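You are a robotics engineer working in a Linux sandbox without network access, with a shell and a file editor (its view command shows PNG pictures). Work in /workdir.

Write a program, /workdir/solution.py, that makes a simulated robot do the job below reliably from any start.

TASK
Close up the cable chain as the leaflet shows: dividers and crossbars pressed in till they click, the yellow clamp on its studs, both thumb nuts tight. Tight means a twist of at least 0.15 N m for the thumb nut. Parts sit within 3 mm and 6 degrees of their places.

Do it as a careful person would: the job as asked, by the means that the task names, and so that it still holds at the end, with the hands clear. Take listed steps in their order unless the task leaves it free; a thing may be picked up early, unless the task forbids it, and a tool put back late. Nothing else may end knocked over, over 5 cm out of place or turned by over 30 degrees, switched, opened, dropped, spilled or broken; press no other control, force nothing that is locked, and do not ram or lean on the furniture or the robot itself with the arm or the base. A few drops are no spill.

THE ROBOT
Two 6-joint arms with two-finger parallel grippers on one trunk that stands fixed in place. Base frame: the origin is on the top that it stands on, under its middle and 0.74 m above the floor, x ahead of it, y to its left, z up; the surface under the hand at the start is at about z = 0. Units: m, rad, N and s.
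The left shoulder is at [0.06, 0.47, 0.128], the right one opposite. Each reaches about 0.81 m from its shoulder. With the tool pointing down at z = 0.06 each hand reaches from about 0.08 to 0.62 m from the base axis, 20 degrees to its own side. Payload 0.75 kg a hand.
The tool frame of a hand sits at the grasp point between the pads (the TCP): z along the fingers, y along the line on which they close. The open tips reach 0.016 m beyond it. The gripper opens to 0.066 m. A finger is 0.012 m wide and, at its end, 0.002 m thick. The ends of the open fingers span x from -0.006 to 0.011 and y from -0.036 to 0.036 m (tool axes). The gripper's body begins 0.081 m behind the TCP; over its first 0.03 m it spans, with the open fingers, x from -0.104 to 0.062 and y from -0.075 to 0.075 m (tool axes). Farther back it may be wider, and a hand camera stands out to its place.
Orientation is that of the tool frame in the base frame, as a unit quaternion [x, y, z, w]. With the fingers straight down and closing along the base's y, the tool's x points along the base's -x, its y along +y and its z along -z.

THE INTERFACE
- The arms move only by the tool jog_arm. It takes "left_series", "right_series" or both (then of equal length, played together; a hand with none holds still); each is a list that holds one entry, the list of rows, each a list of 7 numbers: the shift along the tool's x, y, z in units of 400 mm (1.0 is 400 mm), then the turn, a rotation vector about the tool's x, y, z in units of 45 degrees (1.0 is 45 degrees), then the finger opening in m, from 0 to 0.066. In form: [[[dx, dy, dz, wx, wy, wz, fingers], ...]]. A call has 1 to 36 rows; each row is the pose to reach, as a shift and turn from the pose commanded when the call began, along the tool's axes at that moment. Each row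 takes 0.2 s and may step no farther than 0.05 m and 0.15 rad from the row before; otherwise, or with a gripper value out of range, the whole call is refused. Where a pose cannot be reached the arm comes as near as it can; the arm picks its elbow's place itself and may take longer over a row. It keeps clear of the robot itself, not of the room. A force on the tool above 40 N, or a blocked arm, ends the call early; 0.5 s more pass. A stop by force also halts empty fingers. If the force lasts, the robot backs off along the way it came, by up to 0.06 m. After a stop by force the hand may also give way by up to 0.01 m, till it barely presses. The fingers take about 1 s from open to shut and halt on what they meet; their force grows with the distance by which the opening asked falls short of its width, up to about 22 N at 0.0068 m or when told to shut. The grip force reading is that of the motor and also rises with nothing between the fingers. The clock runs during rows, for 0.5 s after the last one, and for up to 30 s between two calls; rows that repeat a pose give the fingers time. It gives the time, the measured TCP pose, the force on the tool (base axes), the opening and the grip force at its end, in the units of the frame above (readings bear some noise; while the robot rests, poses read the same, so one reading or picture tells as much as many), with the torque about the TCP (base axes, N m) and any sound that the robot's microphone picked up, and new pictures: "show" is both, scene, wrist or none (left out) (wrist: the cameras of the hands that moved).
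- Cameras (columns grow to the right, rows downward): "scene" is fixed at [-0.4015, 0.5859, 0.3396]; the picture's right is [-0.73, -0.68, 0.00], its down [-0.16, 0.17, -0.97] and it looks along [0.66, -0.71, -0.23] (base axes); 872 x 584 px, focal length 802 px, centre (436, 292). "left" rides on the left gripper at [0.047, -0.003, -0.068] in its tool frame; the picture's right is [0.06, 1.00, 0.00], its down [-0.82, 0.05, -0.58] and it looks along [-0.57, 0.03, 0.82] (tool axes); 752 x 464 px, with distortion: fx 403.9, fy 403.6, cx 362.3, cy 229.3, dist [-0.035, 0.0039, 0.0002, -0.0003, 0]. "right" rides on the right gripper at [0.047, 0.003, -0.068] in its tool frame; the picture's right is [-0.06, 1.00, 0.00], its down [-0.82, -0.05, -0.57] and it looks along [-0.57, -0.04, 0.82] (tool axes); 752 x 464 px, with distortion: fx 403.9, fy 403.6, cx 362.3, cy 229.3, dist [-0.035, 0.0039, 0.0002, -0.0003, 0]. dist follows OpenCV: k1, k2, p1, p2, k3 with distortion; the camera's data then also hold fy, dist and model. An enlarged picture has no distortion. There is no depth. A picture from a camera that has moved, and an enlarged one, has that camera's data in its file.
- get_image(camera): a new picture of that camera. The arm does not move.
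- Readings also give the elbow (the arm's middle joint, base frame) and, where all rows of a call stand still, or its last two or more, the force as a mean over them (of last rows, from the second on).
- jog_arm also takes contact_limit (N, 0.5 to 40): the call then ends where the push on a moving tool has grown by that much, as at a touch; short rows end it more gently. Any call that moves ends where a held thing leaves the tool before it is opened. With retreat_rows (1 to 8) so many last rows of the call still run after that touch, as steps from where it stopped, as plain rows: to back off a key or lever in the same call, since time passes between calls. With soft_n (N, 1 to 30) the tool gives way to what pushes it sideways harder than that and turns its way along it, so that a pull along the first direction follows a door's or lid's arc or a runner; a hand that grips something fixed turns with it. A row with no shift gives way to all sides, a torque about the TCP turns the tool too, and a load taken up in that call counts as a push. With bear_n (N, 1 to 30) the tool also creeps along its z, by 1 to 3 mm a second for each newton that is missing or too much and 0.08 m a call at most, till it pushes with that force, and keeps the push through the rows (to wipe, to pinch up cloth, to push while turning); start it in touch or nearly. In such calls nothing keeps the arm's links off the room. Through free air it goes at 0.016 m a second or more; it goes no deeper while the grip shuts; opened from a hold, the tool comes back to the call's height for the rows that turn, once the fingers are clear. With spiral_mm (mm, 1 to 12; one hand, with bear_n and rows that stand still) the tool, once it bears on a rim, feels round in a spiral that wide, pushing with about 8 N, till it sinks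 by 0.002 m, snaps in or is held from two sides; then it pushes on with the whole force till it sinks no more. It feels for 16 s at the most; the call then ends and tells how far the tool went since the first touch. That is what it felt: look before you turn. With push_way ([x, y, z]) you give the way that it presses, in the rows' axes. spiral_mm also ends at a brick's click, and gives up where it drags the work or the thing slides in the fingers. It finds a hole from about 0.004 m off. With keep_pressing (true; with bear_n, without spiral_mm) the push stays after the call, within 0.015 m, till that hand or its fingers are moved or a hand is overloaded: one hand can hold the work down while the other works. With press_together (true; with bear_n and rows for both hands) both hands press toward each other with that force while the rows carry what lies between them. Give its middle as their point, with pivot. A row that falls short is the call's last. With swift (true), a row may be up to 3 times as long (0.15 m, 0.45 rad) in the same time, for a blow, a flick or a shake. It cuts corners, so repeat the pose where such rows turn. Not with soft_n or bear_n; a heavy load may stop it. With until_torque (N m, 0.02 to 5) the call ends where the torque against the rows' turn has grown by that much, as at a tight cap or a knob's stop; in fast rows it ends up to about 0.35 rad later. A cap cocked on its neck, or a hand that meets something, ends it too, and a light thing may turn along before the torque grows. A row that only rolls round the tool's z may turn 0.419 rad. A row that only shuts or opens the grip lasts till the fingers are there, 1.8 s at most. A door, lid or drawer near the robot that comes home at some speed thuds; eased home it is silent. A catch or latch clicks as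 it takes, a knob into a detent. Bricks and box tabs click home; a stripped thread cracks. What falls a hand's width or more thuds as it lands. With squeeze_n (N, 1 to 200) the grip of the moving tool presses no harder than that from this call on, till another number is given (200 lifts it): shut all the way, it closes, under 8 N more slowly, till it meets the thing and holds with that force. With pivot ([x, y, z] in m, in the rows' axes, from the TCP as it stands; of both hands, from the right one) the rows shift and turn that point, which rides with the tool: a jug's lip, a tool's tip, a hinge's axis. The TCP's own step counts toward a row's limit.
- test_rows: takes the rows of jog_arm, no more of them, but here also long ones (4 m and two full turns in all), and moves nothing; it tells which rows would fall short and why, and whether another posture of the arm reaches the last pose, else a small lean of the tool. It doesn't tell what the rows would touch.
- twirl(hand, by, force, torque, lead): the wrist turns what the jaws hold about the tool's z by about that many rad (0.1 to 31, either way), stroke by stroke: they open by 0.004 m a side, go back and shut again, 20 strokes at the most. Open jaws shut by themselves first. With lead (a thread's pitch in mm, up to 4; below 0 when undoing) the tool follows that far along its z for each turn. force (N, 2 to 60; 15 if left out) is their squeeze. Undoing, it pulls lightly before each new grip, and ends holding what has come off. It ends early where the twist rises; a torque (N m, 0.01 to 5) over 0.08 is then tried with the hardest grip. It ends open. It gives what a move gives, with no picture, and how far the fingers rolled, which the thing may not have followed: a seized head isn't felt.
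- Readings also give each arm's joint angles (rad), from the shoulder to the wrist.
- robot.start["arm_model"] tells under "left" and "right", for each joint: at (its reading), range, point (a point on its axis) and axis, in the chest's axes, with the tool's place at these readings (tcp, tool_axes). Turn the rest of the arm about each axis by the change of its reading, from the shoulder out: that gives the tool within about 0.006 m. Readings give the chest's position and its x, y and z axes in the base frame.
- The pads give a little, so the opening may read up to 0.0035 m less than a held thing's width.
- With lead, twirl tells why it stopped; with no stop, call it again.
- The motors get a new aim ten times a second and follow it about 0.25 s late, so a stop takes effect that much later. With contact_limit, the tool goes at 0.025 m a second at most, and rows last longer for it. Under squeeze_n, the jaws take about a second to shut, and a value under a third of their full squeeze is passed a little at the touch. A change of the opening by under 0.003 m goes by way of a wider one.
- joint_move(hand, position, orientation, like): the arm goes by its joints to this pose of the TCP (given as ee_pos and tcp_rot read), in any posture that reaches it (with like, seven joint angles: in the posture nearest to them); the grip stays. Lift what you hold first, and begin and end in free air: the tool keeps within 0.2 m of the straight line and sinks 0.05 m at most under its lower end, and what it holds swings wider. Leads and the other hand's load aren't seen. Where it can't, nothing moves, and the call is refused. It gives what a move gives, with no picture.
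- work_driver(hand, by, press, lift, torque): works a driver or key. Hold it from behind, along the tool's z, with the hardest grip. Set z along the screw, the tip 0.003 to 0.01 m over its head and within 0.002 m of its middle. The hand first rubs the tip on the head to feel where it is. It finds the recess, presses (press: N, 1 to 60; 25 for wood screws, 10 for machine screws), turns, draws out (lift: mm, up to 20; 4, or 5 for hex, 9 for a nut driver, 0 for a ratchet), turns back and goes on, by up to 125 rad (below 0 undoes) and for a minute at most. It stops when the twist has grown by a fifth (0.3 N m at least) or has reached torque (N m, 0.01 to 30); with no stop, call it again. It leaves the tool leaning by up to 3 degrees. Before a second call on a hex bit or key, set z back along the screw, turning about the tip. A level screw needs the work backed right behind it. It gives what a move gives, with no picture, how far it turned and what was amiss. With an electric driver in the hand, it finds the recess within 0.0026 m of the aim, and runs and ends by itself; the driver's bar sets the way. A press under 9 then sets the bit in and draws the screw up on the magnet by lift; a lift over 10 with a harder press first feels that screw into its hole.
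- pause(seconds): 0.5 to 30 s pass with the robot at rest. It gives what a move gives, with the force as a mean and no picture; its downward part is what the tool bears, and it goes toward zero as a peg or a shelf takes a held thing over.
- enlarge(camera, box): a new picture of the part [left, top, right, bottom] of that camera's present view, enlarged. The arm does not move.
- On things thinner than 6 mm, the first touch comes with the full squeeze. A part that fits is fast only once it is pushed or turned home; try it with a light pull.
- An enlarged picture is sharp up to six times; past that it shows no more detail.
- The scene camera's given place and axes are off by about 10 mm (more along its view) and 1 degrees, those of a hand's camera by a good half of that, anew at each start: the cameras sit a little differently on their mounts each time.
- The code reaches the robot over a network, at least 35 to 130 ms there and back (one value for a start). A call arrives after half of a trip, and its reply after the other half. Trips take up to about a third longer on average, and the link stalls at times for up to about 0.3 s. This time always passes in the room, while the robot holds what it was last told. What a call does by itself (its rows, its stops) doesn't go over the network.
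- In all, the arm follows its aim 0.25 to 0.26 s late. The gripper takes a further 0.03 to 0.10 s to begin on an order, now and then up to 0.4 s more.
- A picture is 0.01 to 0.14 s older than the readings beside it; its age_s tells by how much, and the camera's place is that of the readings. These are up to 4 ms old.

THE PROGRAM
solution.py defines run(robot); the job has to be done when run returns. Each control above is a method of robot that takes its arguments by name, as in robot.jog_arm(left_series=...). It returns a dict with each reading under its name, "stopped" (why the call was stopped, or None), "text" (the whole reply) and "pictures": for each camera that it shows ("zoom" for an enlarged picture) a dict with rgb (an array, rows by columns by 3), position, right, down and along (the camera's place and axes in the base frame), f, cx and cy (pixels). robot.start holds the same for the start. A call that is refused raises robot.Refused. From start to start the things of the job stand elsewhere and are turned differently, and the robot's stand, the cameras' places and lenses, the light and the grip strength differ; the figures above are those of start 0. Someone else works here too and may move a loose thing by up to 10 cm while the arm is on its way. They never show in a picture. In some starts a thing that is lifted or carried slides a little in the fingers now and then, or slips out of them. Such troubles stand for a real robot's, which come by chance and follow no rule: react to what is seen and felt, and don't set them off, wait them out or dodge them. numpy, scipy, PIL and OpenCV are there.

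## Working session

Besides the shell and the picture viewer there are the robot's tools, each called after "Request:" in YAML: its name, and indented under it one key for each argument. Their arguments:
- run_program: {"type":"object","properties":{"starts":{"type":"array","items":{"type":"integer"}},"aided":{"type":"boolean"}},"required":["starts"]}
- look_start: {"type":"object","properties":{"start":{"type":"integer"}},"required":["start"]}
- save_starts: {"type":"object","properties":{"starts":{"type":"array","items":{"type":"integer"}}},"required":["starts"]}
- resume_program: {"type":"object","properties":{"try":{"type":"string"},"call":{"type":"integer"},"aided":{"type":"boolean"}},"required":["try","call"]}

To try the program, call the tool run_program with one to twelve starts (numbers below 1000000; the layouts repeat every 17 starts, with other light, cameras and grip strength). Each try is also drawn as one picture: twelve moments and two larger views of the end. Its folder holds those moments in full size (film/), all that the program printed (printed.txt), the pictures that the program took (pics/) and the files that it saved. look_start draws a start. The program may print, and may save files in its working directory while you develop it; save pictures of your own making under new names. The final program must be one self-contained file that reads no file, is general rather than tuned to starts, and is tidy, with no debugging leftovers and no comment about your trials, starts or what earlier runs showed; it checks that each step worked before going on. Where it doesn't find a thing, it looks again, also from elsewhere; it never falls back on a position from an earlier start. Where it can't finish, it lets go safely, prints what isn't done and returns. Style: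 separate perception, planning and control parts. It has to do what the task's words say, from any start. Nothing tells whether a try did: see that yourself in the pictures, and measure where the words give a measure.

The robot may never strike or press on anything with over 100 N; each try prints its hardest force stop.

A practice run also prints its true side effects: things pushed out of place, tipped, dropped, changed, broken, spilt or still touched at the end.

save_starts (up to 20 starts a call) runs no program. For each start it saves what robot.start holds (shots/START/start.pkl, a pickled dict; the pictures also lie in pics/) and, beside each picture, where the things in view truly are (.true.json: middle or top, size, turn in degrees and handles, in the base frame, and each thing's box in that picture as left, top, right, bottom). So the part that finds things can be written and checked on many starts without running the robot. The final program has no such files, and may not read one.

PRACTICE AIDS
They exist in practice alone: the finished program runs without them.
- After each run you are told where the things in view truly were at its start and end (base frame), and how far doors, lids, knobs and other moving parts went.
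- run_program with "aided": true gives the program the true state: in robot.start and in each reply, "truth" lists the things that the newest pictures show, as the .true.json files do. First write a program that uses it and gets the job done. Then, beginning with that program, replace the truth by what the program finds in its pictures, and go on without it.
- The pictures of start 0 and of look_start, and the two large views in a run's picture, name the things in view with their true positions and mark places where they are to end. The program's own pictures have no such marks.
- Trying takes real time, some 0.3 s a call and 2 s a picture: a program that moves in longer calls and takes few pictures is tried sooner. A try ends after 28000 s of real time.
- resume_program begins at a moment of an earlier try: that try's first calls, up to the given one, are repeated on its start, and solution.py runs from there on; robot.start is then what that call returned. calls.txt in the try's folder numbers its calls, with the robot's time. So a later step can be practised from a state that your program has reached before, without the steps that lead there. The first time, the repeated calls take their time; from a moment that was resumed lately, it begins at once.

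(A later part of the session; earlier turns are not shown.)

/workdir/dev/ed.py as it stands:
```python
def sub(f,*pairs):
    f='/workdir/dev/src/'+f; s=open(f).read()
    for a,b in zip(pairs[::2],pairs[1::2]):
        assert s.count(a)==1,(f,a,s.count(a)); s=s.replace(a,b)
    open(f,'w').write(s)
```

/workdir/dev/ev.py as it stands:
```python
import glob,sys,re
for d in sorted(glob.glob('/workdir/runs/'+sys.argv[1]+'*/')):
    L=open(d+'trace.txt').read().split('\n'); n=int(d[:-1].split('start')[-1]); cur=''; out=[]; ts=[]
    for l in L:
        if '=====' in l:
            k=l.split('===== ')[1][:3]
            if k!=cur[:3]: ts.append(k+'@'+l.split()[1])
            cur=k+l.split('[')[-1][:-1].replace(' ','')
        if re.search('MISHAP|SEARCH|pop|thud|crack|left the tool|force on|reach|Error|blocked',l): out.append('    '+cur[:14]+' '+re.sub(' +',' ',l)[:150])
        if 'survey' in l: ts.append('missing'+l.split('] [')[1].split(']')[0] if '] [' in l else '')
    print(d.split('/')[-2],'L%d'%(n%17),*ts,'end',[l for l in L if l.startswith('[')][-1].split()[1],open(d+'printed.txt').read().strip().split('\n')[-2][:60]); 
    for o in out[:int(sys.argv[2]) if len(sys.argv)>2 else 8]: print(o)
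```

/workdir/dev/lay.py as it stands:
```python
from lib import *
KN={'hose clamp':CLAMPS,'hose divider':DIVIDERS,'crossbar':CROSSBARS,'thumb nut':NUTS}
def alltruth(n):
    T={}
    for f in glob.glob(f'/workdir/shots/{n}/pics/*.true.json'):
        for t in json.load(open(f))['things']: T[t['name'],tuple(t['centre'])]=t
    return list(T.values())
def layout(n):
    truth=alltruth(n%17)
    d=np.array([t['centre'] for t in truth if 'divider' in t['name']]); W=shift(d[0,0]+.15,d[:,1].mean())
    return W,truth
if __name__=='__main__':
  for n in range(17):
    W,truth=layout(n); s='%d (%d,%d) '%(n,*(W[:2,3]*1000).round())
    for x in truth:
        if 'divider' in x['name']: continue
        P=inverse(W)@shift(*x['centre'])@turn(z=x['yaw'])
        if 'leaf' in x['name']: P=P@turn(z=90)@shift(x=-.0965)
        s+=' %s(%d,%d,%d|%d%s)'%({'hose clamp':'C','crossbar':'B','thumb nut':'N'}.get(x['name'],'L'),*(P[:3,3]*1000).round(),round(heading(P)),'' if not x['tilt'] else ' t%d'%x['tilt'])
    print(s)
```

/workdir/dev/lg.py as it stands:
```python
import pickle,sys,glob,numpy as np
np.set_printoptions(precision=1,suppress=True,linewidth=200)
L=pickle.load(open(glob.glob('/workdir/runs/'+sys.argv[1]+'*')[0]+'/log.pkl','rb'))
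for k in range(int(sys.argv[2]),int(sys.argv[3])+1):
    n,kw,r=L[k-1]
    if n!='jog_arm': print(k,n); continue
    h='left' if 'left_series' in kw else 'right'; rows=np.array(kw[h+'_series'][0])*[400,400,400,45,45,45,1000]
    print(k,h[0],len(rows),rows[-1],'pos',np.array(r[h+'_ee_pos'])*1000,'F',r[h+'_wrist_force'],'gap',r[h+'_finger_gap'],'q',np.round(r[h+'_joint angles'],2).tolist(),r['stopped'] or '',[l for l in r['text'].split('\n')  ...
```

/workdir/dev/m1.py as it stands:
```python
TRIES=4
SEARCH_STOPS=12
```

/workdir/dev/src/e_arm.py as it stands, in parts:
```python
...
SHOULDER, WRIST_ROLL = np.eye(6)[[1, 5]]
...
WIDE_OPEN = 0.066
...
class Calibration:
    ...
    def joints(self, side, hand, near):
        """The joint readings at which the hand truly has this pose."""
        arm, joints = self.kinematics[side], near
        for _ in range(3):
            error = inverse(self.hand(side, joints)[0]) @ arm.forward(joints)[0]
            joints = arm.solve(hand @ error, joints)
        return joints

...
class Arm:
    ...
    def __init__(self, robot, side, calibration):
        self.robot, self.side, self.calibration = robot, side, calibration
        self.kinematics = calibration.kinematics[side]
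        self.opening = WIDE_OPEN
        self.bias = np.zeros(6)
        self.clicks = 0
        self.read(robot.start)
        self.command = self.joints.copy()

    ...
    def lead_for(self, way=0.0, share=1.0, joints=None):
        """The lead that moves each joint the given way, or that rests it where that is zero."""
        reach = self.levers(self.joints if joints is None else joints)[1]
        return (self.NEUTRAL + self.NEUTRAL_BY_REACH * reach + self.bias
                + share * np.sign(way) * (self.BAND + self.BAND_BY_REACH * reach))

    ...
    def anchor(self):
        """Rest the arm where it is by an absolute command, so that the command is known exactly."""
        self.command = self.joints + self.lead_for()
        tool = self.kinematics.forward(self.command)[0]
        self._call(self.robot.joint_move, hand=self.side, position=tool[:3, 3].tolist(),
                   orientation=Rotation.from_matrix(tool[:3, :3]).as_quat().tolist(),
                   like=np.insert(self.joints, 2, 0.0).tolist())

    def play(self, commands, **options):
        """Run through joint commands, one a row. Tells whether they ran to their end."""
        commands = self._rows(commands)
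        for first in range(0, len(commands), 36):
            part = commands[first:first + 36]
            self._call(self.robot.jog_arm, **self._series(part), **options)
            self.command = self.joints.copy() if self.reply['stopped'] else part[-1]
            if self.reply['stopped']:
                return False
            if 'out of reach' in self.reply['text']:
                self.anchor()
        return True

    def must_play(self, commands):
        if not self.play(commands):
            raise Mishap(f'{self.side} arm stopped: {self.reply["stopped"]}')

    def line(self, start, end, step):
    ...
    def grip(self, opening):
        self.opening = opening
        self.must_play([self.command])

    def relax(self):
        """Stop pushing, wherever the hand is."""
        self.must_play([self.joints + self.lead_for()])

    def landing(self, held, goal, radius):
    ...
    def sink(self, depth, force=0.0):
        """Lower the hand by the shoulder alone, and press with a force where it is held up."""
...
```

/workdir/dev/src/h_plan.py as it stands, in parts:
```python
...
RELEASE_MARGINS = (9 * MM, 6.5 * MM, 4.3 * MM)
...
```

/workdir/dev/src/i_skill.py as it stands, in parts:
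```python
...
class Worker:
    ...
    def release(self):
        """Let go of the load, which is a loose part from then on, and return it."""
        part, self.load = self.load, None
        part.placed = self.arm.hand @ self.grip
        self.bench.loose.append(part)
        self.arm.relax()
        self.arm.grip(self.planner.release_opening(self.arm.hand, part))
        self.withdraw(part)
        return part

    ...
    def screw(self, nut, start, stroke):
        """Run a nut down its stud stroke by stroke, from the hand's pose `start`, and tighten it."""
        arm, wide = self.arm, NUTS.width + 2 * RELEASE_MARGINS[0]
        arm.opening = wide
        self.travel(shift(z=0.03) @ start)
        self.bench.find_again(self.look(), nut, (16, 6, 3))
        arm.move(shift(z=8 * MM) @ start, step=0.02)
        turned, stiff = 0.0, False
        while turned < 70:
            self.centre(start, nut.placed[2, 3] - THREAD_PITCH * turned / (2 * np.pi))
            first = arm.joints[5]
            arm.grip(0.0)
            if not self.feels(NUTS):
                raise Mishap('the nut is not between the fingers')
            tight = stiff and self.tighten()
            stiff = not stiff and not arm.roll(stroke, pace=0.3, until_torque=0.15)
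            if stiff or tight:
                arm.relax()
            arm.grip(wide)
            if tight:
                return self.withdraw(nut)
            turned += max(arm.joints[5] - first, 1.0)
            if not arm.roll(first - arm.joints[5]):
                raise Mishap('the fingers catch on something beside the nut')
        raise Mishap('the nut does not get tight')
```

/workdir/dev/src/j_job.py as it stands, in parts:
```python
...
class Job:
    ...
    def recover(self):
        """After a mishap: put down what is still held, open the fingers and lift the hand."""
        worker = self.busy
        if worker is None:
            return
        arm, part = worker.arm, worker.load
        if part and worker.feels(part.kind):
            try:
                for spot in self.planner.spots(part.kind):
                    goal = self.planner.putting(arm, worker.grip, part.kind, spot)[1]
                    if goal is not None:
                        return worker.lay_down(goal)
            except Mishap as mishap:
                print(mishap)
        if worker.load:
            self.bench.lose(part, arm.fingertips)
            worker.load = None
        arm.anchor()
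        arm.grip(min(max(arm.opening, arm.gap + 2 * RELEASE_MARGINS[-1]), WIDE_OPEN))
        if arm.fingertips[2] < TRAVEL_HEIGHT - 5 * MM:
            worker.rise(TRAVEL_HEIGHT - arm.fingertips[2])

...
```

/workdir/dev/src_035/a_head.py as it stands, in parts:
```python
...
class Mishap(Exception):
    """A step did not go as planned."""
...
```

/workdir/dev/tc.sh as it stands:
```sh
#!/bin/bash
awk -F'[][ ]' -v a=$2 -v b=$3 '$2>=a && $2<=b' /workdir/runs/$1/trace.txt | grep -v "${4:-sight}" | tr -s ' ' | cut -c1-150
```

```bash
cd /workdir/dev; python3 ev.py 037 14; ./tc.sh 037_start179 560 600 | cut -c1-160 | head -40
```

```text
037_start173 L3 missing0, 0, 0, 0 div@63s cro@252s cla@500s thu@530s end 943s Not fitted: 1 thumb nut(s).
    div17.-150.23. [133 209s p33] ! heard: pop
    thu-58.-215.42 [453 666s p81] ! stopped in row 4 (right hand): the held thing left the tool; the commanded pose is now the None
    thu-58.-215.42 [453 666s p81] MISHAP right arm stopped: stopped in row 4 (right hand): the held thing left the tool; the commanded pose is now the measured one
    thu58.-215.42. [524 740s p92] MISHAP the thumb nut does not go in
    thu58.-215.42. [538 758s p95] MISHAP the fingers do not get around the thumb nut
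    thu58.-215.42. [663 938s p100] MISHAP the nut is not between the fingers
    thu58.-215.42. [665 940s p100] MISHAP right arm finds no way
    thu58.-215.42. [665 940s p100] MISHAP right arm finds no way
    thu58.-215.42. [667 943s p100] MISHAP right arm finds no way
    thu58.-215.42. [667 943s p100] MISHAP right arm finds no way
037_start178 L8 missing0, 0, 0, 0 div@62s cro@245s cla@427s thu@458s end 845s Not fitted: 1 thumb nut(s).
    thu58.-215.42. [437 642s p79] MISHAP the fingers do not get around the thumb nut
    thu58.-215.42. [524 775s p85] MISHAP the nut is not between the fingers
    thu58.-215.42. [557 808s p86] MISHAP the nut is not between the fingers
    thu58.-215.42. [585 836s p87] MISHAP the nut is not between the fingers
037_start179 L9 missing0, 0, 0, 0 div@63s cro@278s cla@462s thu@490s end 824s Not fitted: 1 thumb nut(s).
    div17.90.23. [48 92s p16] ! heard: pop
    div-17.90.23. [80 131s p21] ! heard: pop
    thu58.-215.42. [424 617s p78] MISHAP the fingers do not get around the thumb nut
    thu58.-215.42. [578 818s p83] MISHAP the nut is not between the fingers
    thu58.-215.42. [580 819s p83] MISHAP right arm finds no way
    thu58.-215.42. [580 819s p83] MISHAP right arm finds no way
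    thu58.-215.42. [582 822s p83] MISHAP right arm finds no way
    thu58.-215.42. [582 822s p83] MISHAP right arm finds no way
    thu58.-215.42. [584 824s p83] MISHAP right arm finds no way
    thu58.-215.42. [584 824s p83] MISHAP right arm finds no way
037_start186 L16 missing0, 0, 0, 0 div@64s cro@273s cla@556s thu@583s end 859s The cable chain is closed up.
    div-17.-30.23. [116 191s p29] ! heard: pop
    div17.-150.23. [155 237s p35] ! heard: pop
    cro0.-90.50. [216 316s p46] ! stopped in row 1 (left hand): the held thing left the tool; the commanded pose is now the None
    cro0.-90.50. [216 316s p46] MISHAP left arm stopped: stopped in row 1 (left hand): the held thing left the tool; the commanded pose is now the measured one
    cro0.-90.50. [219 320s p46] SEARCH crossbar [ -2.9 307.5 33.1]
    cro0.30.50. [358 476s p69] MISHAP the crossbar does not go in
    thu-58.-215.42 [454 587s p87] MISHAP a thumb nut is not where it was
    thu-58.-215.42 [457 591s p87] SEARCH thumb nut [ 64.1 -310.4 7.1]
[563 801s p83] roll True j -0.88 twist 0.08 gap 22.4 [ 57.8 -214.5 43.6]
[567 806s p83] ! stopped in row 3 (right hand): the torque grew by the amount asked; the commanded pose is None
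[567 806s p83] roll False j -2.42 twist -0.21 gap 22.4 [ 57.4 -215.1 42.2]
[571 810s p83] move r off [ 1.1 2. 10. ] bias [-0. 1. -2. -1. 2. 6.]
[572 811s p83] aim 1 calls [-0.4 0.5 0.1]
[573 812s p83] sink 14.8 0N tips [ 61.7 -212.5 56.4] F [-4.6 -3.5 1.1]
[573 812s p83] aim 0 calls [0.2 0.1 0.1]
[574 813s p83] sink 11.8 0N tips [ 62.8 -212.5 56.4] F [-1.8 -2.2 1.4]
[576 815s p83] aim 2 calls [0.8 0.2 0.2]
[577 816s p83] sink 13.9 0N tips [ 63. -211.7 56.9] F [-5.5 -4.5 0.1]
[578 818s p83] MISHAP the nut is not between the fingers
[578 818s p83] RECOVER
[580 819s p83] MISHAP right arm finds no way
[580 819s p83] ===== thumb nut [ 58. -215. 42.]
[580 819s p83] screw
[580 819s p83] MISHAP right arm finds no way
[580 819s p83] RECOVER
[582 822s p83] MISHAP right arm finds no way
[582 822s p83] ===== thumb nut [ 58. -215. 42.]
[582 822s p83] screw
[582 822s p83] MISHAP right arm finds no way
[582 822s p83] RECOVER
[584 824s p83] MISHAP right arm finds no way
[584 824s p83] MISHAP right arm finds no way
```

```bash
cd /workdir/dev; ./tc.sh 037_start179 30 62; python3 lg.py 037_start179 42 50 | cut -c1-260; python3 lags.py 037_start179 40 50
```

```text
[30 73s p12] move l off [1. 1.5 0.7] bias [ 3. 0. -0. -2. -2. 3.]
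[31 73s p13] fit divider 0.94 75 at [-150. 109.9 26.5] change [-0. -0.1 0.5 -0.2 -0.2 -0.4]
[32 74s p13] move l off [2. 1.3 2. ] bias [ 5. 2. 0. -2. -3. 4.]
[33 74s p14] fit divider 0.87 112 at [-150.1 109.9 26.6] change [-0.1 0.1 0.1 0.3 0.3 0.6]
[34 76s p14] move l off [-0.2 -0.5 -0.1] bias [ 5. 2. -0. -2. -2. 5.]
[37 79s p14] move l off [-0.6 -0.7 -1.4] bias [ 5. 0. -0. -2. -1. 5.]
[37 79s p14] picked gap 2.8 [-0.4 0. 0.4 0. 0.2 0. ]
[38 84s p14] move l off [-1.2 0.8 -1.8] bias [ 5. 2. -4. -2. 2. 4.]
[39 84s p15] fit divider 0.99 99 at [16. 90.2 51.4] change [ 0.4 0. -1.1 0.1 0.4 0.1]
[40 86s p15] move l off [-0.6 0.3 -0. ] bias [ 5. 3. -6. -2. 3. 4.]
[41 86s p16] fit divider 0.89 75 at [16.5 90.3 35.2] change [ 0.1 0. 0. 0.1 -0.2 0. ]
[42 87s p16] aim 1 calls [-0.3 -0.5 -0. ]
[43 88s p16] sink 8.0 0N load [-1. -0.7 5.3 0.3 -0.1 -0.1] F [-7.1 6.6 1.5]
[44 89s p16] sink 3.0 3N load [-0.6 -0.6 2.6 0.5 -0.1 -0. ] F [ 1.5 -0.1 4.2]
[45 90s p16] sink 1.0 6N load [-0.6 -0.3 0.1 0.8 0.1 0.1] F [0.9 1.1 4.9]
[46 91s p16] ! heard: snap
[46 91s p16] sink 1.0 10N load [-0.1 -0.7 -0.7 0.7 -0.1 0.1] F [ 1.5 1.1 10.3]
[46 91s p16] release
[48 92s p16] ! heard: pop
[49 94s p16] move l off [-1. -3.1 -0.8] bias [ 5. 0. -3. -2. 3. 4.]
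[49 94s p16] inspect
[50 95s p16] move l off [-0.2 -1.9 -0.1] bias [ 5. -1. -3. -2. 2. 3.]
[51 95s p17] fit divider 0.97 67 at [16.7 89.9 23.2] change [-0.6 -0.3 0.9 -0.3 -0.9 0.1]
[51 95s p17] press_on
[52 97s p17] move l off [-1.1 -2.2 3.5] bias [ 5. -0. -0. -2. -2. 3.]
[58 103s p17] aim 5 calls [-1.1 -0.6 0. ]
[59 104s p17] sink 11.4 0N tips [17.1 89.8 48.4] F [ 2. -2.2 4.1]
[60 105s p17] ! heard: snap
[60 105s p17] sink 1.0 6N tips [16.4 90.7 45.1] F [-0.5 -0.9 7.9]
[61 106s p17] move l off [-0.4 -0.4 -2.7] bias [ 0. -2. -1. -2. -1. 3.]
[61 106s p17] ===== divider [-17. 90. 23.]
[61 106s p17] approach left cost 0.2 margin 6 final True part [-150. 66. 26.] yaw 0>-90 lean 0
[62 111s p17] move l off [ 1.6 -0.2 0.6] bias [ 1. -2. 1. -2. -1. 4.]
42 l 2 [ -3.5   2.1 -11.2  -1.5  -1.1  -0.    0. ] pos [423.1 165.7  54.4] F [-3.0, 2.1, -1.2] gap 0.0028 q [0.69, 0.5, 0.0, 1.44, 0.02, 1.22, -0.84]  []
43 l 2 [ 1.9 -2.5 17.5  1.5  1.6  0.   0. ] pos [421.9 166.   47.7] F [-7.1, 6.6, 1.5] gap 0.0028 q [0.69, 0.52, 0.0, 1.44, 0.02, 1.22, -0.84]  []
44 l 2 [ 0.9 -1.6  5.2  0.5  0.5  0.   0. ] pos [422.3 166.1  45. ] F [1.5, -0.1, 4.2] gap 0.0028 q [0.69, 0.52, 0.0, 1.44, 0.01, 1.22, -0.84]  []
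45 l 2 [ 0.8 -0.4  4.2  0.2  0.4 -0.   0. ] pos [422.4 166.3  42.5] F [0.9, 1.1, 4.9] gap 0.0028 q [0.69, 0.53, 0.0, 1.44, 0.01, 1.22, -0.84]  []
46 l 2 [ 1.6 -1.3  7.1  0.6  0.7 -0.2  0. ] pos [422.9 166.   41.7] F [1.5, 1.1, 10.3] gap 0.0028 q [0.69, 0.53, 0.0, 1.44, 0.01, 1.21, -0.84]  ['heard: snap']
47 l 1 [ -4.5   4.6 -21.4  -2.3  -2.1   0.1   0. ] pos [422.9 165.9  41.6] F [-1.5, 2.5, -5.6] gap 0.0028 q [0.69, 0.53, 0.0, 1.44, 0.01, 1.21, -0.84]  []
48 l 1 [ 0.  0.  0.  0.  0.  0. 22.] pos [421.8 165.8  41.8] F [5.0, -3.3, 0.2] gap 0.0218 q [0.7, 0.53, 0.0, 1.44, 0.01, 1.21, -0.83]  ['heard: pop']
49 l 4 [ -1.4  -0.6 -37.9  -0.9  -0.7   0.1  22. ] pos [420.8 162.5  67.5] F [-1.0, 0.7, -5.2] gap 0.0218 q [0.7, 0.5, 0.0, 1.39, 0.01, 1.29, -0.83]  []
50 l 4 [  6.9  -4.2 -25.7   0.6   0.6   0.   40. ] pos [420.5 166.4  97.9] F [7.5, -5.9, -1.8] gap 0.0398 q [0.7, 0.47, 0.0, 1.35, 0.01, 1.37, -0.83]  []
40 l 2 moved [ -3.  20.  26.   7. -47.  -5.] last cmd [ -4.  19.  30.   7. -51.  -8.] lag [ 1. -1. -7.  2.  1. -2.] z 54.6 [ 2. -2.  4.]
42 l 2 moved [ 3.  0.  0. -4. -9.  2.] last cmd [  4. -21.  -4.  -4.  -7.   6.] lag [  2. -22. -11.   2.   2.   2.] z 54.4 [-3.  2. -1.]
43 l 2 moved [ 0. 14.  0.  0.  2.  2.] last cmd [ 3. 37.  0. -4.  1.  3.] lag [  4.   1. -11.  -2.   2.   3.] z 47.7 [-7.  7.  2.]
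44 l 2 moved [ 2.  7.  0. -3. -3.  1.] last cmd [ 1.  9.  3. -1.  1.  1.] lag [ 4.  3. -8.  1.  5.  3.] z 45.0 [ 2. -0.  4.]
45 l 2 moved [ 0.  5. -1. -2.  0.  4.] last cmd [ 0.  7.  3. -3. -3.  2.] lag [ 4.  5. -3.  0.  2.  1.] z 42.5 [1. 1. 5.]
46 l 2 moved [ 0.  2.  0.  0. -4.  0.] last cmd [ 0. 13.  3. -2.  0.  4.] lag [ 4. 16. -0. -2.  6.  5.] z 41.7 [ 2.  1. 10.]
47 l 1 moved [ 0.  0.  0. -2.  0.  0.] last cmd [ -0. -38. -12.  -0.  -4.  -1.] lag [  4. -22. -12.  -0.   2.   4.] z 41.6 [-2.  2. -6.]
48 l 1 moved [2. 0. 0. 0. 2. 2.] last cmd [0. 0. 0. 0. 0. 0.] lag [  2. -22. -12.  -0.  -0.   2.] z 41.8 [ 5. -3.  0.]
49 l 4 moved [  7. -27. -47.  -1.  75.   8.] last cmd [  3. -52. -46.  -1.  78.   1.] lag [ -2. -47. -10.  -0.   3.  -4.] z 67.5 [-1.  1. -5.]
50 l 4 moved [ -6. -38. -39.   0.  79.  -5.] last cmd [ -5. -39. -25.  -2.  79.  -4.] lag [ -1. -48.   4.  -2.   3.  -4.] z 97.9 [ 8. -6. -2.]
```

```bash
cd /workdir/dev; for a in "037_start179 77 81" "037_start173 130 134" "037_start186 113 117" "037_start186 152 156"; do python3 lg.py $a | cut -c1-220; python3 lags.py $a; echo; done; grep -n "def release" -A12 src_035/i_skill.py
```

```text
77 l 2 [ 0.9 -0.9  2.7  0.3  0.3  0.   0. ] pos [388.9 165.6  42.4] F [-0.4, -1.5, 4.0] gap 0.0028 q [0.74, 0.46, 0.0, 1.55, 0.02, 1.18, -0.8]  []
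78 l 2 [ 1.3 -1.5  5.9  0.6  0.6  0.1  0. ] pos [389.3 165.4  40.9] F [3.3, -2.4, 7.5] gap 0.0028 q [0.74, 0.47, 0.0, 1.55, 0.01, 1.18, -0.8]  ['heard: snap']
79 l 1 [ -4.4   4.2 -18.9  -2.2  -1.9   0.1   0. ] pos [389.3 165.2  40.8] F [-3.3, 4.8, -5.9] gap 0.0028 q [0.74, 0.47, 0.0, 1.55, 0.01, 1.18, -0.8]  []
80 l 1 [ 0.  0.  0.  0.  0.  0. 22.] pos [389.6 165.2  40.9] F [2.8, -1.2, 0.1] gap 0.0218 q [0.74, 0.47, 0.0, 1.55, 0.01, 1.18, -0.8]  ['heard: pop']
81 l 4 [ -1.1   0.2 -39.   -1.   -0.9   0.   22. ] pos [389.  164.6  68.2] F [-1.6, -0.3, -5.3] gap 0.0218 q [0.74, 0.43, 0.0, 1.51, 0.01, 1.25, -0.79]  []
77 l 2 moved [0. 4. 0. 0. 0. 0.] last cmd [ 0.  4.  2. -0.  1.  0.] lag [ 1.  2.  1. -2. -0.  6.] z 42.4 [-0. -2.  4.]
78 l 2 moved [ 0.  3.  0. -3. -4.  1.] last cmd [ 1. 11.  4. -0.  0. -1.] lag [ 1. 10.  5.  1.  4.  4.] z 40.9 [ 3. -2.  8.]
79 l 1 moved [ 2.  0. -2.  0.  0.  0.] last cmd [  1. -35. -11.  -3.  -4.   2.] lag [  0. -25.  -4.  -2.  -1.   5.] z 40.8 [-3.  5. -6.]
80 l 1 moved [ 0.  0.  0. -4. -2.  2.] last cmd [0. 0. 0. 0. 0. 0.] lag [  0. -25.  -4.   2.   1.   3.] z 40.9 [ 3. -1.  0.]
81 l 4 moved [  2. -37. -37.   0.  74.   2.] last cmd [  1. -56. -48.  -2.  81.   2.] lag [ -0. -44. -16.  -0.   8.   4.] z 68.2 [-2. -0. -5.]

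130 r 2 [ 0.6  1.9  4.6 -0.5  0.4 -0.   0. ] pos [ 421.1 -119.4   41.2] F [3.9, 1.8, 6.2] gap 0.0029 q [0.77, 0.6, 0.0, 1.31, -0.01, 1.23, -0.8]  []
131 r 2 [ 1.5  1.6  7.6 -0.6  0.6 -0.   0. ] pos [ 421.6 -118.9   40.4] F [2.6, 2.2, 11.8] gap 0.0029 q [0.77, 0.61, 0.0, 1.31, -0.01, 1.22, -0.8]  ['heard: snap']
132 r 1 [ -5.1  -5.4 -23.6   2.3  -2.2   0.    0. ] pos [ 421.7 -119.    40.6] F [-1.6, -1.9, -6.8] gap 0.0029 q [0.77, 0.61, 0.0, 1.31, -0.01, 1.22, -0.8]  []
133 r 1 [ 0.  0.  0.  0.  0.  0. 17.] pos [ 421.6 -118.9   40.9] F [6.5, 5.5, 0.3] gap 0.0168 q [0.77, 0.61, 0.0, 1.31, -0.01, 1.22, -0.8]  ['heard: pop']
134 r 4 [ -1.6  -2.  -40.8   1.   -0.9   0.   17. ] pos [ 422.  -119.    69.9] F [0.1, 0.2, -5.4] gap 0.0168 q [0.77, 0.58, 0.0, 1.25, -0.01, 1.31, -0.8]  []
130 r 2 moved [ 0.  4.  0.  0. -4.  0.] last cmd [2. 7. 4. 0. 0. 1.] lag [-1.  5. -3.  1.  9. -0.] z 41.2 [4. 2. 6.]
131 r 2 moved [ 0.  2.  1.  0. -3.  0.] last cmd [ 0. 12.  6. -0. -3.  0.] lag [-1. 15.  1.  1.  9. -0.] z 40.4 [ 3.  2. 12.]
132 r 1 moved [0. 0. 0. 0. 0. 0.] last cmd [  0. -39. -13.   0.  -4.   0.] lag [ -1. -24. -11.   1.   5.  -0.] z 40.6 [-2. -2. -7.]
133 r 1 moved [ 0.  0. -1.  0.  1.  0.] last cmd [0. 0. 0. 0. 0. 0.] lag [ -1. -24. -10.   1.   4.  -0.] z 40.9 [6. 6. 0.]
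134 r 4 moved [  0. -30. -51.  -2.  83.   0.] last cmd [  0. -52. -51.  -0.  79.   0.] lag [ -1. -46. -11.   3.   0.   0.] z 69.9 [ 0.  0. -5.]

113 r 2 [ 1.3  0.6  6.2 -0.2  0.7 -0.   0. ] pos [289.8  48.5  37.4] F [-5.2, -12.2, 1.1] gap 0.0031 q [1.17, 0.9, 0.0, 0.77, -0.04, 1.49, -0.46]  []
114 r 2 [ 0.5  1.2  7.3 -0.3  0.6 -0.1  0. ] pos [290.4  48.8  35.9] F [-5.1, -10.9, 4.5] gap 0.0031 q [1.17, 0.9, 0.0, 0.77, -0.04, 1.48, -0.46]  ['heard: snap']
115 r 1 [ -3.7  -3.2 -21.7   1.2  -2.4   0.1   0. ] pos [290.2  48.9  35.9] F [-2.3, -3.5, -5.2] gap 0.0031 q [1.17, 0.9, 0.0, 0.77, -0.04, 1.48, -0.46]  []
116 r 1 [ 0.  0.  0.  0.  0.  0. 17.] pos [290.2  48.8  36. ] F [1.0, 4.8, -0.7] gap 0.017 q [1.17, 0.9, 0.0, 0.77, -0.04, 1.48, -0.46]  ['heard: pop']
117 r 4 [ -0.6  -1.8 -43.6   0.6  -1.3   0.2  17. ] pos [290.2  48.9  65.9] F [-0.6, -0.4, -4.2] gap 0.017 q [1.17, 0.89, 0.0, 0.69, -0.04, 1.57, -0.46]  []
113 r 2 moved [ 0.  8. -3.  0.  0.  0.] last cmd [ 0.  9.  4. -2. -1.  0.] lag [-1. -2. -6. -1.  4. -0.] z 37.4 [ -5. -12.   1.]
114 r 2 moved [ 0.  2.  3.  0. -7.  0.] last cmd [ 1. 12.  1. -1. -1.  1.] lag [ 1.  9. -8. -2. 10.  1.] z 35.9 [ -5. -11.   4.]
115 r 1 moved [ 0.  0. -1.  0.  0.  0.] last cmd [ -1. -35.  -5.   1.  -6.  -0.] lag [ -0. -27. -12.  -1.   3.   0.] z 35.9 [-2. -4. -5.]
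116 r 1 moved [0. 0. 1. 0. 1. 0.] last cmd [0. 0. 0. 0. 0. 0.] lag [ -0. -27. -13.  -1.   2.   0.] z 36.0 [ 1.  5. -1.]
117 r 4 moved [  2. -10. -78.  -1.  88.   0.] last cmd [  1. -32. -85.   0.  91.   0.] lag [ -2. -49. -20.  -0.   6.   0.] z 65.9 [-1. -0. -4.]

152 r 2 [ 3.5  1.9 19.  -1.5  2.  -0.1  0. ] pos [324.1 -73.2  43. ] F [-4.8, -6.5, 1.5] gap 0.0031 q [1.0, 0.53, 0.0, 1.43, -0.04, 1.2, -0.63]  []
153 r 2 [ 1.2  1.2  5.  -0.4  0.6 -0.1  0. ] pos [323.8 -73.3  40.4] F [-1.0, -2.5, 3.6] gap 0.0031 q [1.0, 0.54, 0.0, 1.43, -0.04, 1.2, -0.63]  []
154 r 2 [ 0.8  1.1  4.1 -0.3  0.4 -0.   0. ] pos [324.  -73.   38.3] F [-1.8, -3.6, 4.7] gap 0.0031 q [1.0, 0.54, 0.0, 1.43, -0.04, 1.2, -0.63]  ['heard: snap']
155 r 1 [ -3.5  -3.3 -15.5   1.2  -1.7   0.1   0. ] pos [323.7 -73.1  38.6] F [-0.2, -1.5, -0.1] gap 0.0031 q [1.0, 0.54, 0.0, 1.42, -0.04, 1.2, -0.63]  ['heard: pop']
156 r 1 [ 0.  0.  0.  0.  0.  0. 22.] pos [323.9 -72.8  38.6] F [1.9, 1.8, -0.3] gap 0.022 q [1.0, 0.54, 0.0, 1.42, -0.04, 1.2, -0.63]  []
152 r 2 moved [ 0. 16.  0.  0.  1.  0.] last cmd [-3. 40. -0.  0.  3. -2.] lag [ 1. -2. -7. -1. -2.  0.] z 43.0 [-5. -6.  2.]
153 r 2 moved [ 0.  7. -1.  0. -1.  0.] last cmd [ 0.  9.  3. -1.  1. -1.] lag [ 1. -0. -3. -2. -0. -0.] z 40.4 [-1. -2.  4.]
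154 r 2 moved [ 0.  5. -2.  0.  0.  0.] last cmd [ 0.  7.  3.  0. -1.  0.] lag [ 2.  2.  3. -2. -1. -0.] z 38.3 [-2. -4.  5.]
155 r 1 moved [ 0.  0. -2.  0.  1.  0.] last cmd [ -0. -26. -10.   0.  -0.  -0.] lag [  1. -25.  -5.  -1.  -3.  -0.] z 38.6 [-0. -2. -0.]
156 r 1 moved [ 0.  0.  0.  0. -1.  0.] last cmd [0. 0. 0. 0. 0. 0.] lag [  1. -25.  -5.  -1.  -2.  -0.] z 38.6 [ 2.  2. -0.]

111:    def release(self, placed=None):
112-        """Let go of the load, which is a loose part from then on, and return it."""
113-        part, self.load = self.load, None
114-        part.placed = self.arm.hand @ self.grip if placed is None else placed
115-        self.bench.loose.append(part)
116-        self.arm.sink(0.0, 1)
117-        self.arm.grip(part.kind.width + 2 * RELEASE_MARGIN)
118-        return part
119-
120-    def lay_down(self, goal):
121-        """Put the load on the rack."""
122-        if self.load.kind is DIVIDERS:
123-            self.insert(goal)
```

```bash
cd /workdir/dev; cat > _e.py <<'E'
from ed import sub
sub('e_arm.py','''            self.command = self.joints.copy() if self.reply['stopped'] else part[-1]
            if self.reply['stopped']:
                return False
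            if 'out of reach' in self.reply['text']:
                self.anchor()
        return True

    def must_play(self, commands):
        if not self.play(commands):
            raise Mishap(f'{self.side} arm stopped: {self.reply["stopped"]}')
''','''            self.command, self.stopped = part[-1], self.reply['stopped']
            if self.stopped or 'out of reach' in self.reply['text']:
                self.anchor()
            if self.stopped:
                return False
        return True

    def must_play(self, commands):
        if not self.play(commands):
            raise Mishap(f'{self.side} arm {self.stopped}')
''','''        self.clicks = 0
''','''        self.clicks, self.stopped = 0, None
''','''    def relax(self):
        """Stop pushing, wherever the hand is."""
        self.must_play([self.joints + self.lead_for()])
''','''    def relax(self, bearing=0.0):
        """Stop pushing, wherever the hand is. With `bearing` near 1 it is about to sink."""
        self.must_play([self.joints + self.lead_for(SHOULDER, bearing)])

    def unwind(self):
        """Turn back any joint that stands near the end of its range."""
        limits = self.kinematics.limits
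        self.must_play([np.clip(self.command, limits[:, 0] + 0.15, limits[:, 1] - 0.15)])
''')
sub('i_skill.py','''        self.arm.relax()
        self.arm.grip(self.planner''','''        self.arm.relax(0.75)
        self.arm.grip(self.planner''','''            if stiff or tight:
                arm.relax()
''','''            if tight:
                arm.relax()
''')
sub('j_job.py','''        arm.anchor()
        arm.grip(min(max(arm.opening, arm.gap + 2 * RELEASE_MARGINS[-1]), WIDE_OPEN))
''','''        arm.anchor()
        arm.grip(min(max(arm.opening, arm.gap + 2 * RELEASE_MARGINS[-1]), WIDE_OPEN))
        arm.unwind()
''')
E
python3 _e.py; python3 build.py spy.py m1.py; python3 lay.py; ./tc.sh 037_start173 505 530
```

```text
built 2128
0 (355,-25)  C(-101,-416,9|-126) B(-219,254,4|34) B(-139,332,12|2) B(-95,255,9|-2 t5) B(-3,333,12|-1) B(75,267,9|2 t6) N(98,-15,8|101) N(56,-240,9|-167) L(145,11,133|3)
1 (355,25)  C(-256,-307,9|-81) B(-216,312,4|14) B(-107,333,12|0) B(-55,327,12|1) B(112,283,4|-27) B(37,330,12|-2) N(27,-323,8|81) N(-85,-294,8|-156) L(107,-69,133|0)
2 (305,-25)  C(-203,-256,9|-128) B(-220,287,4|25) B(-107,333,12|0) B(-55,327,12|1) B(-3,333,12|-1) B(119,361,4|1) N(3,-345,8|-35) N(-92,-99,8|-129) L(125,-3,133|2)
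3 (405,25)  C(-17,-401,9|-56) B(-230,294,4|-36) B(-107,333,12|0) B(-65,330,12|2) B(-3,333,12|-1) B(136,287,4|9) N(-243,-102,8|117) L(106,-46,133|-2)
4 (355,25)  C(72,-84,9|0) B(-229,318,4|11) B(-96,331,12|0) B(-49,331,12|-2) B(-3,333,12|-1) B(121,315,4|-10) N(-63,-318,8|-153) N(-237,-64,8|-16) L(139,-49,133|0)
5 (405,-25)  C(-173,-224,9|117) B(-188,238,4|27) B(-102,327,12|0) B(-55,327,12|1) B(-1,331,12|3) B(79,266,9|1 t7) N(-289,50,8|146) N(-308,-213,8|-167) L(113,-63,133|-6)
6 (405,25)  C(-167,-273,9|5) B(-239,316,4|33) B(-116,332,12|3) B(-55,327,12|1) B(-3,329,12|-2) B(125,298,4|-17) N(-109,38,8|-90) N(-91,-152,8|20) L(97,-11,133|6)
7 (355,-25)  C(-185,-318,9|172) B(-270,313,4|6) B(-189,277,10|-22 t7) B(-55,327,12|1) B(-6,327,12|-2) B(150,332,4|-8) N(54,-342,8|-16) N(-150,-195,8|9)
8 (405,125)  C(-285,-306,9|62) B(-253,194,4|23) B(-176,267,9|-10 t6) B(-56,329,12|2) B(113,232,4|0) B(93,368,4|22) N(82,-35,8|-88) N(14,-362,8|-150) L(142,-25,133|0)
9 (405,75)  C(-175,-263,9|-16) B(-255,230,4|15) B(-168,268,10|-4 t6) B(-55,327,12|1) B(-15,327,12|1) B(108,284,4|-13) N(-8,-305,8|-55) N(-2,-423,8|15) L(104,-113,133|6)
10 (305,-75)  C(-90,-262,9|-164) B(-244,324,4|-12) B(-107,333,12|0) B(-48,329,12|2) B(-4,331,12|-4) B(175,297,4|-4) N(75,-16,8|-8) N(30,-310,8|-176) L(140,9,133|-1)
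11 (405,-25)  C(78,-381,9|159) B(-253,316,4|-37) B(-107,333,12|0) B(-45,333,12|1) B(-3,333,12|-1) B(145,339,4|7) N(-74,-300,8|-158) N(-75,-381,8|131) L(134,-29,133|2)
12 (305,25)  C(-86,-418,9|39) B(-263,230,4|2) B(-122,328,12|-2) B(-55,330,12|0) B(-3,333,12|-1) B(169,299,4|-11) N(135,-433,8|-75) N(-234,-71,8|128) L(106,-127,133|-5)
13 (355,25)  C(-1,-346,9|-51) B(-180,253,8|22 t23) B(-107,333,12|0) B(-69,329,12|0) B(-3,333,12|-1) B(175,194,4|-4) N(-94,-281,8|166) N(-283,-112,8|166) L(139,-98,133|1)
14 (405,-75)  C(-270,-190,9|-175) B(-187,248,4|27) B(-107,333,12|0) B(-55,327,12|1) B(-3,333,12|-1) B(134,278,4|14) N(-31,-389,8|135) N(-227,-49,8|106)
15 (405,25)  C(-195,-283,9|-75) B(-161,256,9|10 t5) B(-107,333,12|0) B(-55,327,12|1) B(-3,333,12|-1) B(171,291,4|-12) N(-86,-29,8|50) N(51,-381,8|102) L(119,-7,133|-1)
16 (305,75)  C(141,-374,9|-160) B(-233,243,4|24) B(-107,333,12|0) B(-63,328,12|1) B(-3,333,12|-1) B(118,292,4|-13) N(65,-310,8|99) N(89,-102,8|-125) L(149,-68,133|1)
[505 722s p89] fit thumb nut 0.86 154 at [ 60.5 -213.6 63.9] change [-0. -0. 0. -0.2 -0. -0.2]
[506 723s p89] aim 1 calls [-0. 0. 0.]
[507 724s p89] sink 11.3 0N load [ 0.8 0.1 14. -0.1 0.5 0.2] F [-5.3 -3.3 -0.1]
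[508 725s p89] sink 3.0 3N load [ 0.1 -0.4 11.1 -0.3 0.9 0.2] F [-5.3 -4.6 -0.4]
[509 726s p89] move r off [0.3 0.2 2.5] bias [-2. 7. 9. -4. -1. 12.]
[510 726s p90] fit thumb nut 0.85 155 at [ 58.3 -214.8 63.9] change [ 0. 0. -0. 0.1 -0. -0. ]
[510 726s p90] aim 0 calls [ 0.2 -0.4 0. ]
[511 728s p90] sink 10.9 0N load [-0.8 -0.9 13. -0.4 0.7 0.3] F [-5.4 -4.8 -0.4]
[512 729s p90] sink 3.0 3N load [-0.5 -0.6 12.1 -0.4 0.7 0.6] F [-6.1 -5.4 2.6]
[513 730s p90] move r off [-1. -0.9 1.1] bias [-2. 8. 9. -4. -1. 12.]
[514 730s p91] fit thumb nut 0.83 145 at [ 56.8 -215.8 61.9] change [ 0. 0. 0. -0. -0.1 0. ]
[517 733s p91] aim 3 calls [-0.2 0.1 0. ]
[518 734s p91] sink 9.3 0N load [-0.3 0.7 13.4 0.1 -0. 0.6] F [-4.4 -3. 0.9]
[519 735s p91] sink 3.0 3N load [-0.6 0.5 11.4 0. 0.2 0.6] F [-6. -4.9 1.3]
[520 736s p91] move r off [0.6 0.9 2.7] bias [-3. 8. 10. -4. 0. 12.]
[521 736s p92] fit thumb nut 0.85 156 at [ 58.6 -214.2 63.7] change [-0. -0. 0. 0. 0. 0.]
[522 738s p92] aim 1 calls [-0.5 0.2 0. ]
[523 739s p92] sink 11.3 0N load [-0.4 -0.9 12.3 -0.6 0.8 0.3] F [-5.2 -3.4 0.6]
[524 740s p92] sink 3.0 3N load [-0.3 -0.7 11.4 -0.5 0.8 0.3] F [-1. 0.6 5. ]
[524 740s p92] MISHAP the thumb nut does not go in
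[524 740s p92] RECOVER
[524 740s p92] lay_down
[525 745s p92] move r off [-1.2 -2.3 3.1] bias [-5. 8. 6. -4. -1. 11.]
[526 745s p93] fit thumb nut 0.93 171 at [-150.5 -46.7 41.6] change [ 0.1 0. -0.1 0. 0.3 0.2]
[527 746s p93] move r off [ 0.1 -2.7 2.7] bias [-5. 8. 0. -4. 2. 11.]
[528 747s p93] sink 5.7 1N load [ 2.1 -4.1 4.8 -0.3 -1. 0.2] F [ 0.1 -0.2 2.1]
[528 747s p93] release
```

Request:
run_program:
  starts: [195,196,190,197]

```text
start 195: the program ran to its end; ended at 858 s after 545 calls; force stops 0; side effects: none; picture: runs/038_start195/film.png
truly, at the start (base frame, m): hose clamp middle [0.12, -0.181, 0.009], turned 62.0 degrees; hose divider middle [0.255, 0.235, 0.026], turned 0.0 degrees; hose divider middle [0.255, 0.191, 0.026], turned 0.0 degrees; hose divider middle [0.255, 0.147, 0.026], turned 0.0 degrees; hose divider middle [0.255, 0.103, 0.026], turned 0.0 degrees; hose divider middle [0.255, 0.059, 0.026], turned 0.0 degrees; hose divider middle [0.255, 0.015, 0.026], turned 0.0 degrees; crossbar middle [0.152, 0.319, 0.004], turned 23.0 degrees; crossbar middle [0.229, 0.392, 0.009], turned -10.0 degrees; crossbar middle [0.349, 0.454, 0.012], turned 2.0 degrees; crossbar middle [0.518, 0.357, 0.004], turned 0.0 degrees; crossbar middle [0.498, 0.493, 0.004], turned 22.0 degrees; thumb nut middle [0.419, -0.237, 0.008], turned -150.0 degrees; cable chain leaflet middle [0.644, 0.1, 0.133], turned -90.0 degrees
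truly, at the end (base frame, m): hose clamp middle [0.405, -0.09, 0.025], turned -90.0 degrees; hose divider middle [0.422, 0.215, 0.023], turned -90.0 degrees; hose divider middle [0.388, 0.215, 0.023], turned 90.0 degrees; hose divider middle [0.388, -0.025, 0.023], turned 90.0 degrees; hose divider middle [0.422, 0.095, 0.023], turned -90.0 degrees; hose divider middle [0.388, 0.095, 0.023], turned -90.0 degrees; hose divider middle [0.422, -0.025, 0.023], turned -90.0 degrees; crossbar middle [0.405, 0.215, 0.05], turned 90.0 degrees; crossbar middle [0.405, 0.155, 0.05], turned -90.0 degrees; crossbar middle [0.405, -0.025, 0.05], turned -90.0 degrees; crossbar middle [0.405, 0.095, 0.05], turned 90.0 degrees; crossbar middle [0.405, 0.035, 0.05], turned 90.0 degrees; thumb nut middle [0.463, -0.09, 0.042], turned 110.0 degrees; thumb nut middle [0.347, -0.09, 0.042], turned 66.0 degrees
a crossbar is not where it was
The cable chain is closed up.
calls 545 pics 88 cpu 66

start 196: the program ran to its end; ended at 801 s after 574 calls; force stops 0; side effects: none; picture: runs/038_start196/film.png
truly, at the start (base frame, m): hose clamp middle [0.23, -0.188, 0.009], turned -16.0 degrees; hose divider middle [0.255, 0.185, 0.026], turned 0.0 degrees; hose divider middle [0.255, 0.141, 0.026], turned 0.0 degrees; hose divider middle [0.255, 0.097, 0.026], turned 0.0 degrees; hose divider middle [0.255, 0.053, 0.026], turned 0.0 degrees; hose divider middle [0.255, 0.009, 0.026], turned 0.0 degrees; hose divider middle [0.255, -0.035, 0.026], turned 0.0 degrees; crossbar middle [0.15, 0.305, 0.004], turned 15.0 degrees; crossbar middle [0.35, 0.402, 0.012], turned 1.0 degrees; crossbar middle [0.39, 0.402, 0.012], turned 1.0 degrees; crossbar middle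 [0.513, 0.359, 0.004], turned -13.0 degrees; thumb nut middle [0.397, -0.23, 0.008], turned -55.0 degrees; thumb nut middle [0.403, -0.348, 0.008], turned 15.0 degrees; cable chain leaflet middle [0.605, -0.028, 0.133], turned -84.0 degrees
truly, at the end (base frame, m): hose clamp middle [0.405, -0.14, 0.025], turned 90.0 degrees; hose divider middle [0.422, 0.165, 0.023], turned -90.0 degrees; hose divider middle [0.388, 0.165, 0.023], turned 90.0 degrees; hose divider middle [0.388, -0.075, 0.023], turned 90.0 degrees; hose divider middle [0.422, 0.045, 0.023], turned -90.0 degrees; hose divider middle [0.388, 0.045, 0.023], turned 90.0 degrees; hose divider middle [0.422, -0.075, 0.023], turned 90.0 degrees; crossbar middle [0.405, 0.165, 0.05], turned 90.0 degrees; crossbar middle [0.405, 0.105, 0.05], turned -90.0 degrees; crossbar middle [0.405, -0.075, 0.05], turned 90.0 degrees; crossbar middle [0.405, 0.045, 0.05], turned 90.0 degrees; crossbar middle [0.405, -0.015, 0.05], turned 90.0 degrees; thumb nut middle [0.347, -0.14, 0.042], turned -111.0 degrees; thumb nut middle [0.463, -0.14, 0.042], turned -55.0 degrees
The cable chain is closed up.
calls 574 pics 84 cpu 46

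start 190: the program ran to its end; ended at 869 s after 641 calls; force stops 0; side effects: none; picture: runs/038_start190/film.png
truly, at the start (base frame, m): hose clamp middle [0.388, -0.376, 0.009], turned -56.0 degrees; hose divider middle [0.255, 0.135, 0.026], turned 0.0 degrees; hose divider middle [0.255, 0.091, 0.026], turned 0.0 degrees; hose divider middle [0.255, 0.047, 0.026], turned 0.0 degrees; hose divider middle [0.255, 0.003, 0.026], turned 0.0 degrees; hose divider middle [0.255, -0.041, 0.026], turned 0.0 degrees; hose divider middle [0.255, -0.085, 0.026], turned 0.0 degrees; crossbar middle [0.175, 0.319, 0.004], turned -36.0 degrees; crossbar middle [0.34, 0.355, 0.012], turned 2.0 degrees; crossbar middle [0.402, 0.358, 0.012], turned -1.0 degrees; crossbar middle [0.541, 0.312, 0.004], turned 9.0 degrees; cable chain leaflet middle [0.607, -0.024, 0.133], turned -92.0 degrees
truly, at the end (base frame, m): hose clamp middle [0.405, -0.191, 0.025], turned 90.0 degrees; hose divider middle [0.422, 0.115, 0.023], turned -90.0 degrees; hose divider middle [0.388, 0.115, 0.023], turned -90.0 degrees; hose divider middle [0.388, -0.125, 0.023], turned -90.0 degrees; hose divider middle [0.422, -0.005, 0.023], turned 90.0 degrees; hose divider middle [0.388, -0.005, 0.023], turned 90.0 degrees; hose divider middle [0.422, -0.125, 0.023], turned 90.0 degrees; crossbar middle [0.405, 0.115, 0.05], turned -90.0 degrees; crossbar middle [0.405, -0.125, 0.05], turned 90.0 degrees; crossbar middle [0.405, -0.065, 0.05], turned -90.0 degrees; crossbar middle [0.405, -0.005, 0.05], turned 90.0 degrees; crossbar middle [0.405, 0.055, 0.05], turned 90.0 degrees; thumb nut middle [0.463, -0.19, 0.042], turned -173.0 degrees; thumb nut middle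 [0.347, -0.19, 0.042], turned -22.0 degrees
the crossbar is not in its place
The cable chain is closed up.
calls 641 pics 97 cpu 53

start 197: the program ran to its end; ended at 808 s after 520 calls; force stops 0; side effects: none; picture: runs/038_start197/film.png
truly, at the start (base frame, m): hose clamp middle [0.215, -0.337, 0.009], turned -164.0 degrees; hose divider middle [0.155, 0.035, 0.026], turned 0.0 degrees; hose divider middle [0.155, -0.009, 0.026], turned 0.0 degrees; hose divider middle [0.155, -0.053, 0.026], turned 0.0 degrees; hose divider middle [0.155, -0.097, 0.026], turned 0.0 degrees; hose divider middle [0.155, -0.141, 0.026], turned 0.0 degrees; hose divider middle [0.155, -0.185, 0.026], turned 0.0 degrees; crossbar middle [0.061, 0.249, 0.004], turned -12.0 degrees; crossbar middle [0.198, 0.258, 0.012], turned 0.0 degrees; crossbar middle [0.257, 0.254, 0.012], turned 2.0 degrees; crossbar middle [0.301, 0.256, 0.012], turned -4.0 degrees; crossbar middle [0.48, 0.222, 0.004], turned -4.0 degrees; thumb nut middle [0.38, -0.091, 0.008], turned -8.0 degrees; thumb nut middle [0.335, -0.385, 0.008], turned -176.0 degrees; cable chain leaflet middle [0.541, -0.068, 0.133], turned -91.0 degrees
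truly, at the end (base frame, m): hose clamp middle [0.305, -0.29, 0.025], turned -90.0 degrees; hose divider middle [0.322, 0.015, 0.023], turned -90.0 degrees; hose divider middle [0.288, 0.015, 0.023], turned 90.0 degrees; hose divider middle [0.288, -0.225, 0.023], turned -90.0 degrees; hose divider middle [0.322, -0.105, 0.023], turned 90.0 degrees; hose divider middle [0.288, -0.105, 0.023], turned -90.0 degrees; hose divider middle [0.322, -0.225, 0.023], turned -88.0 degrees; crossbar middle [0.305, -0.045, 0.05], turned 90.0 degrees; crossbar middle [0.305, -0.225, 0.05], turned 90.0 degrees; crossbar middle [0.305, -0.165, 0.05], turned 90.0 degrees; crossbar middle [0.305, -0.105, 0.05], turned 90.0 degrees; crossbar middle [0.305, 0.015, 0.05], turned 90.0 degrees; thumb nut middle [0.363, -0.29, 0.042], turned -112.0 degrees; thumb nut middle [0.247, -0.29, 0.042], turned 96.0 degrees; cable chain leaflet middle [0.541, -0.068, 0.133], turned -91.0 degrees
The cable chain is closed up.
calls 520 pics 89 cpu 57
```

```bash
cd /workdir/dev; python3 ev.py 038 10; cp -r src src_038; grep -n "MISHAP" ../runs/038_start190/trace.txt
```

```text
038_start190 L3 missing0, 0, 0, 0 div@63s cro@232s cla@533s thu@562s end 869s The cable chain is closed up.
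    cro0.90.50. [381 499s p74] MISHAP the crossbar is not in its place
038_start195 L8 missing0, 0, 0, 0 div@66s cro@278s cla@481s thu@519s end 858s The cable chain is closed up.
    cro0.-90.50. [201 313s p43] MISHAP a crossbar is not where it was
    cro0.-90.50. [205 318s p43] SEARCH crossbar [ 92.8 367.7 3. ]
038_start196 L9 missing0, 0, 0, 0 div@64s cro@245s cla@463s thu@493s end 801s The cable chain is closed up.
038_start197 L10 missing0, 0, 0, 0 div@65s cro@252s cla@527s thu@555s end 808s The cable chain is closed up.
422:[381 499s p74]  MISHAP the crossbar is not in its place
```

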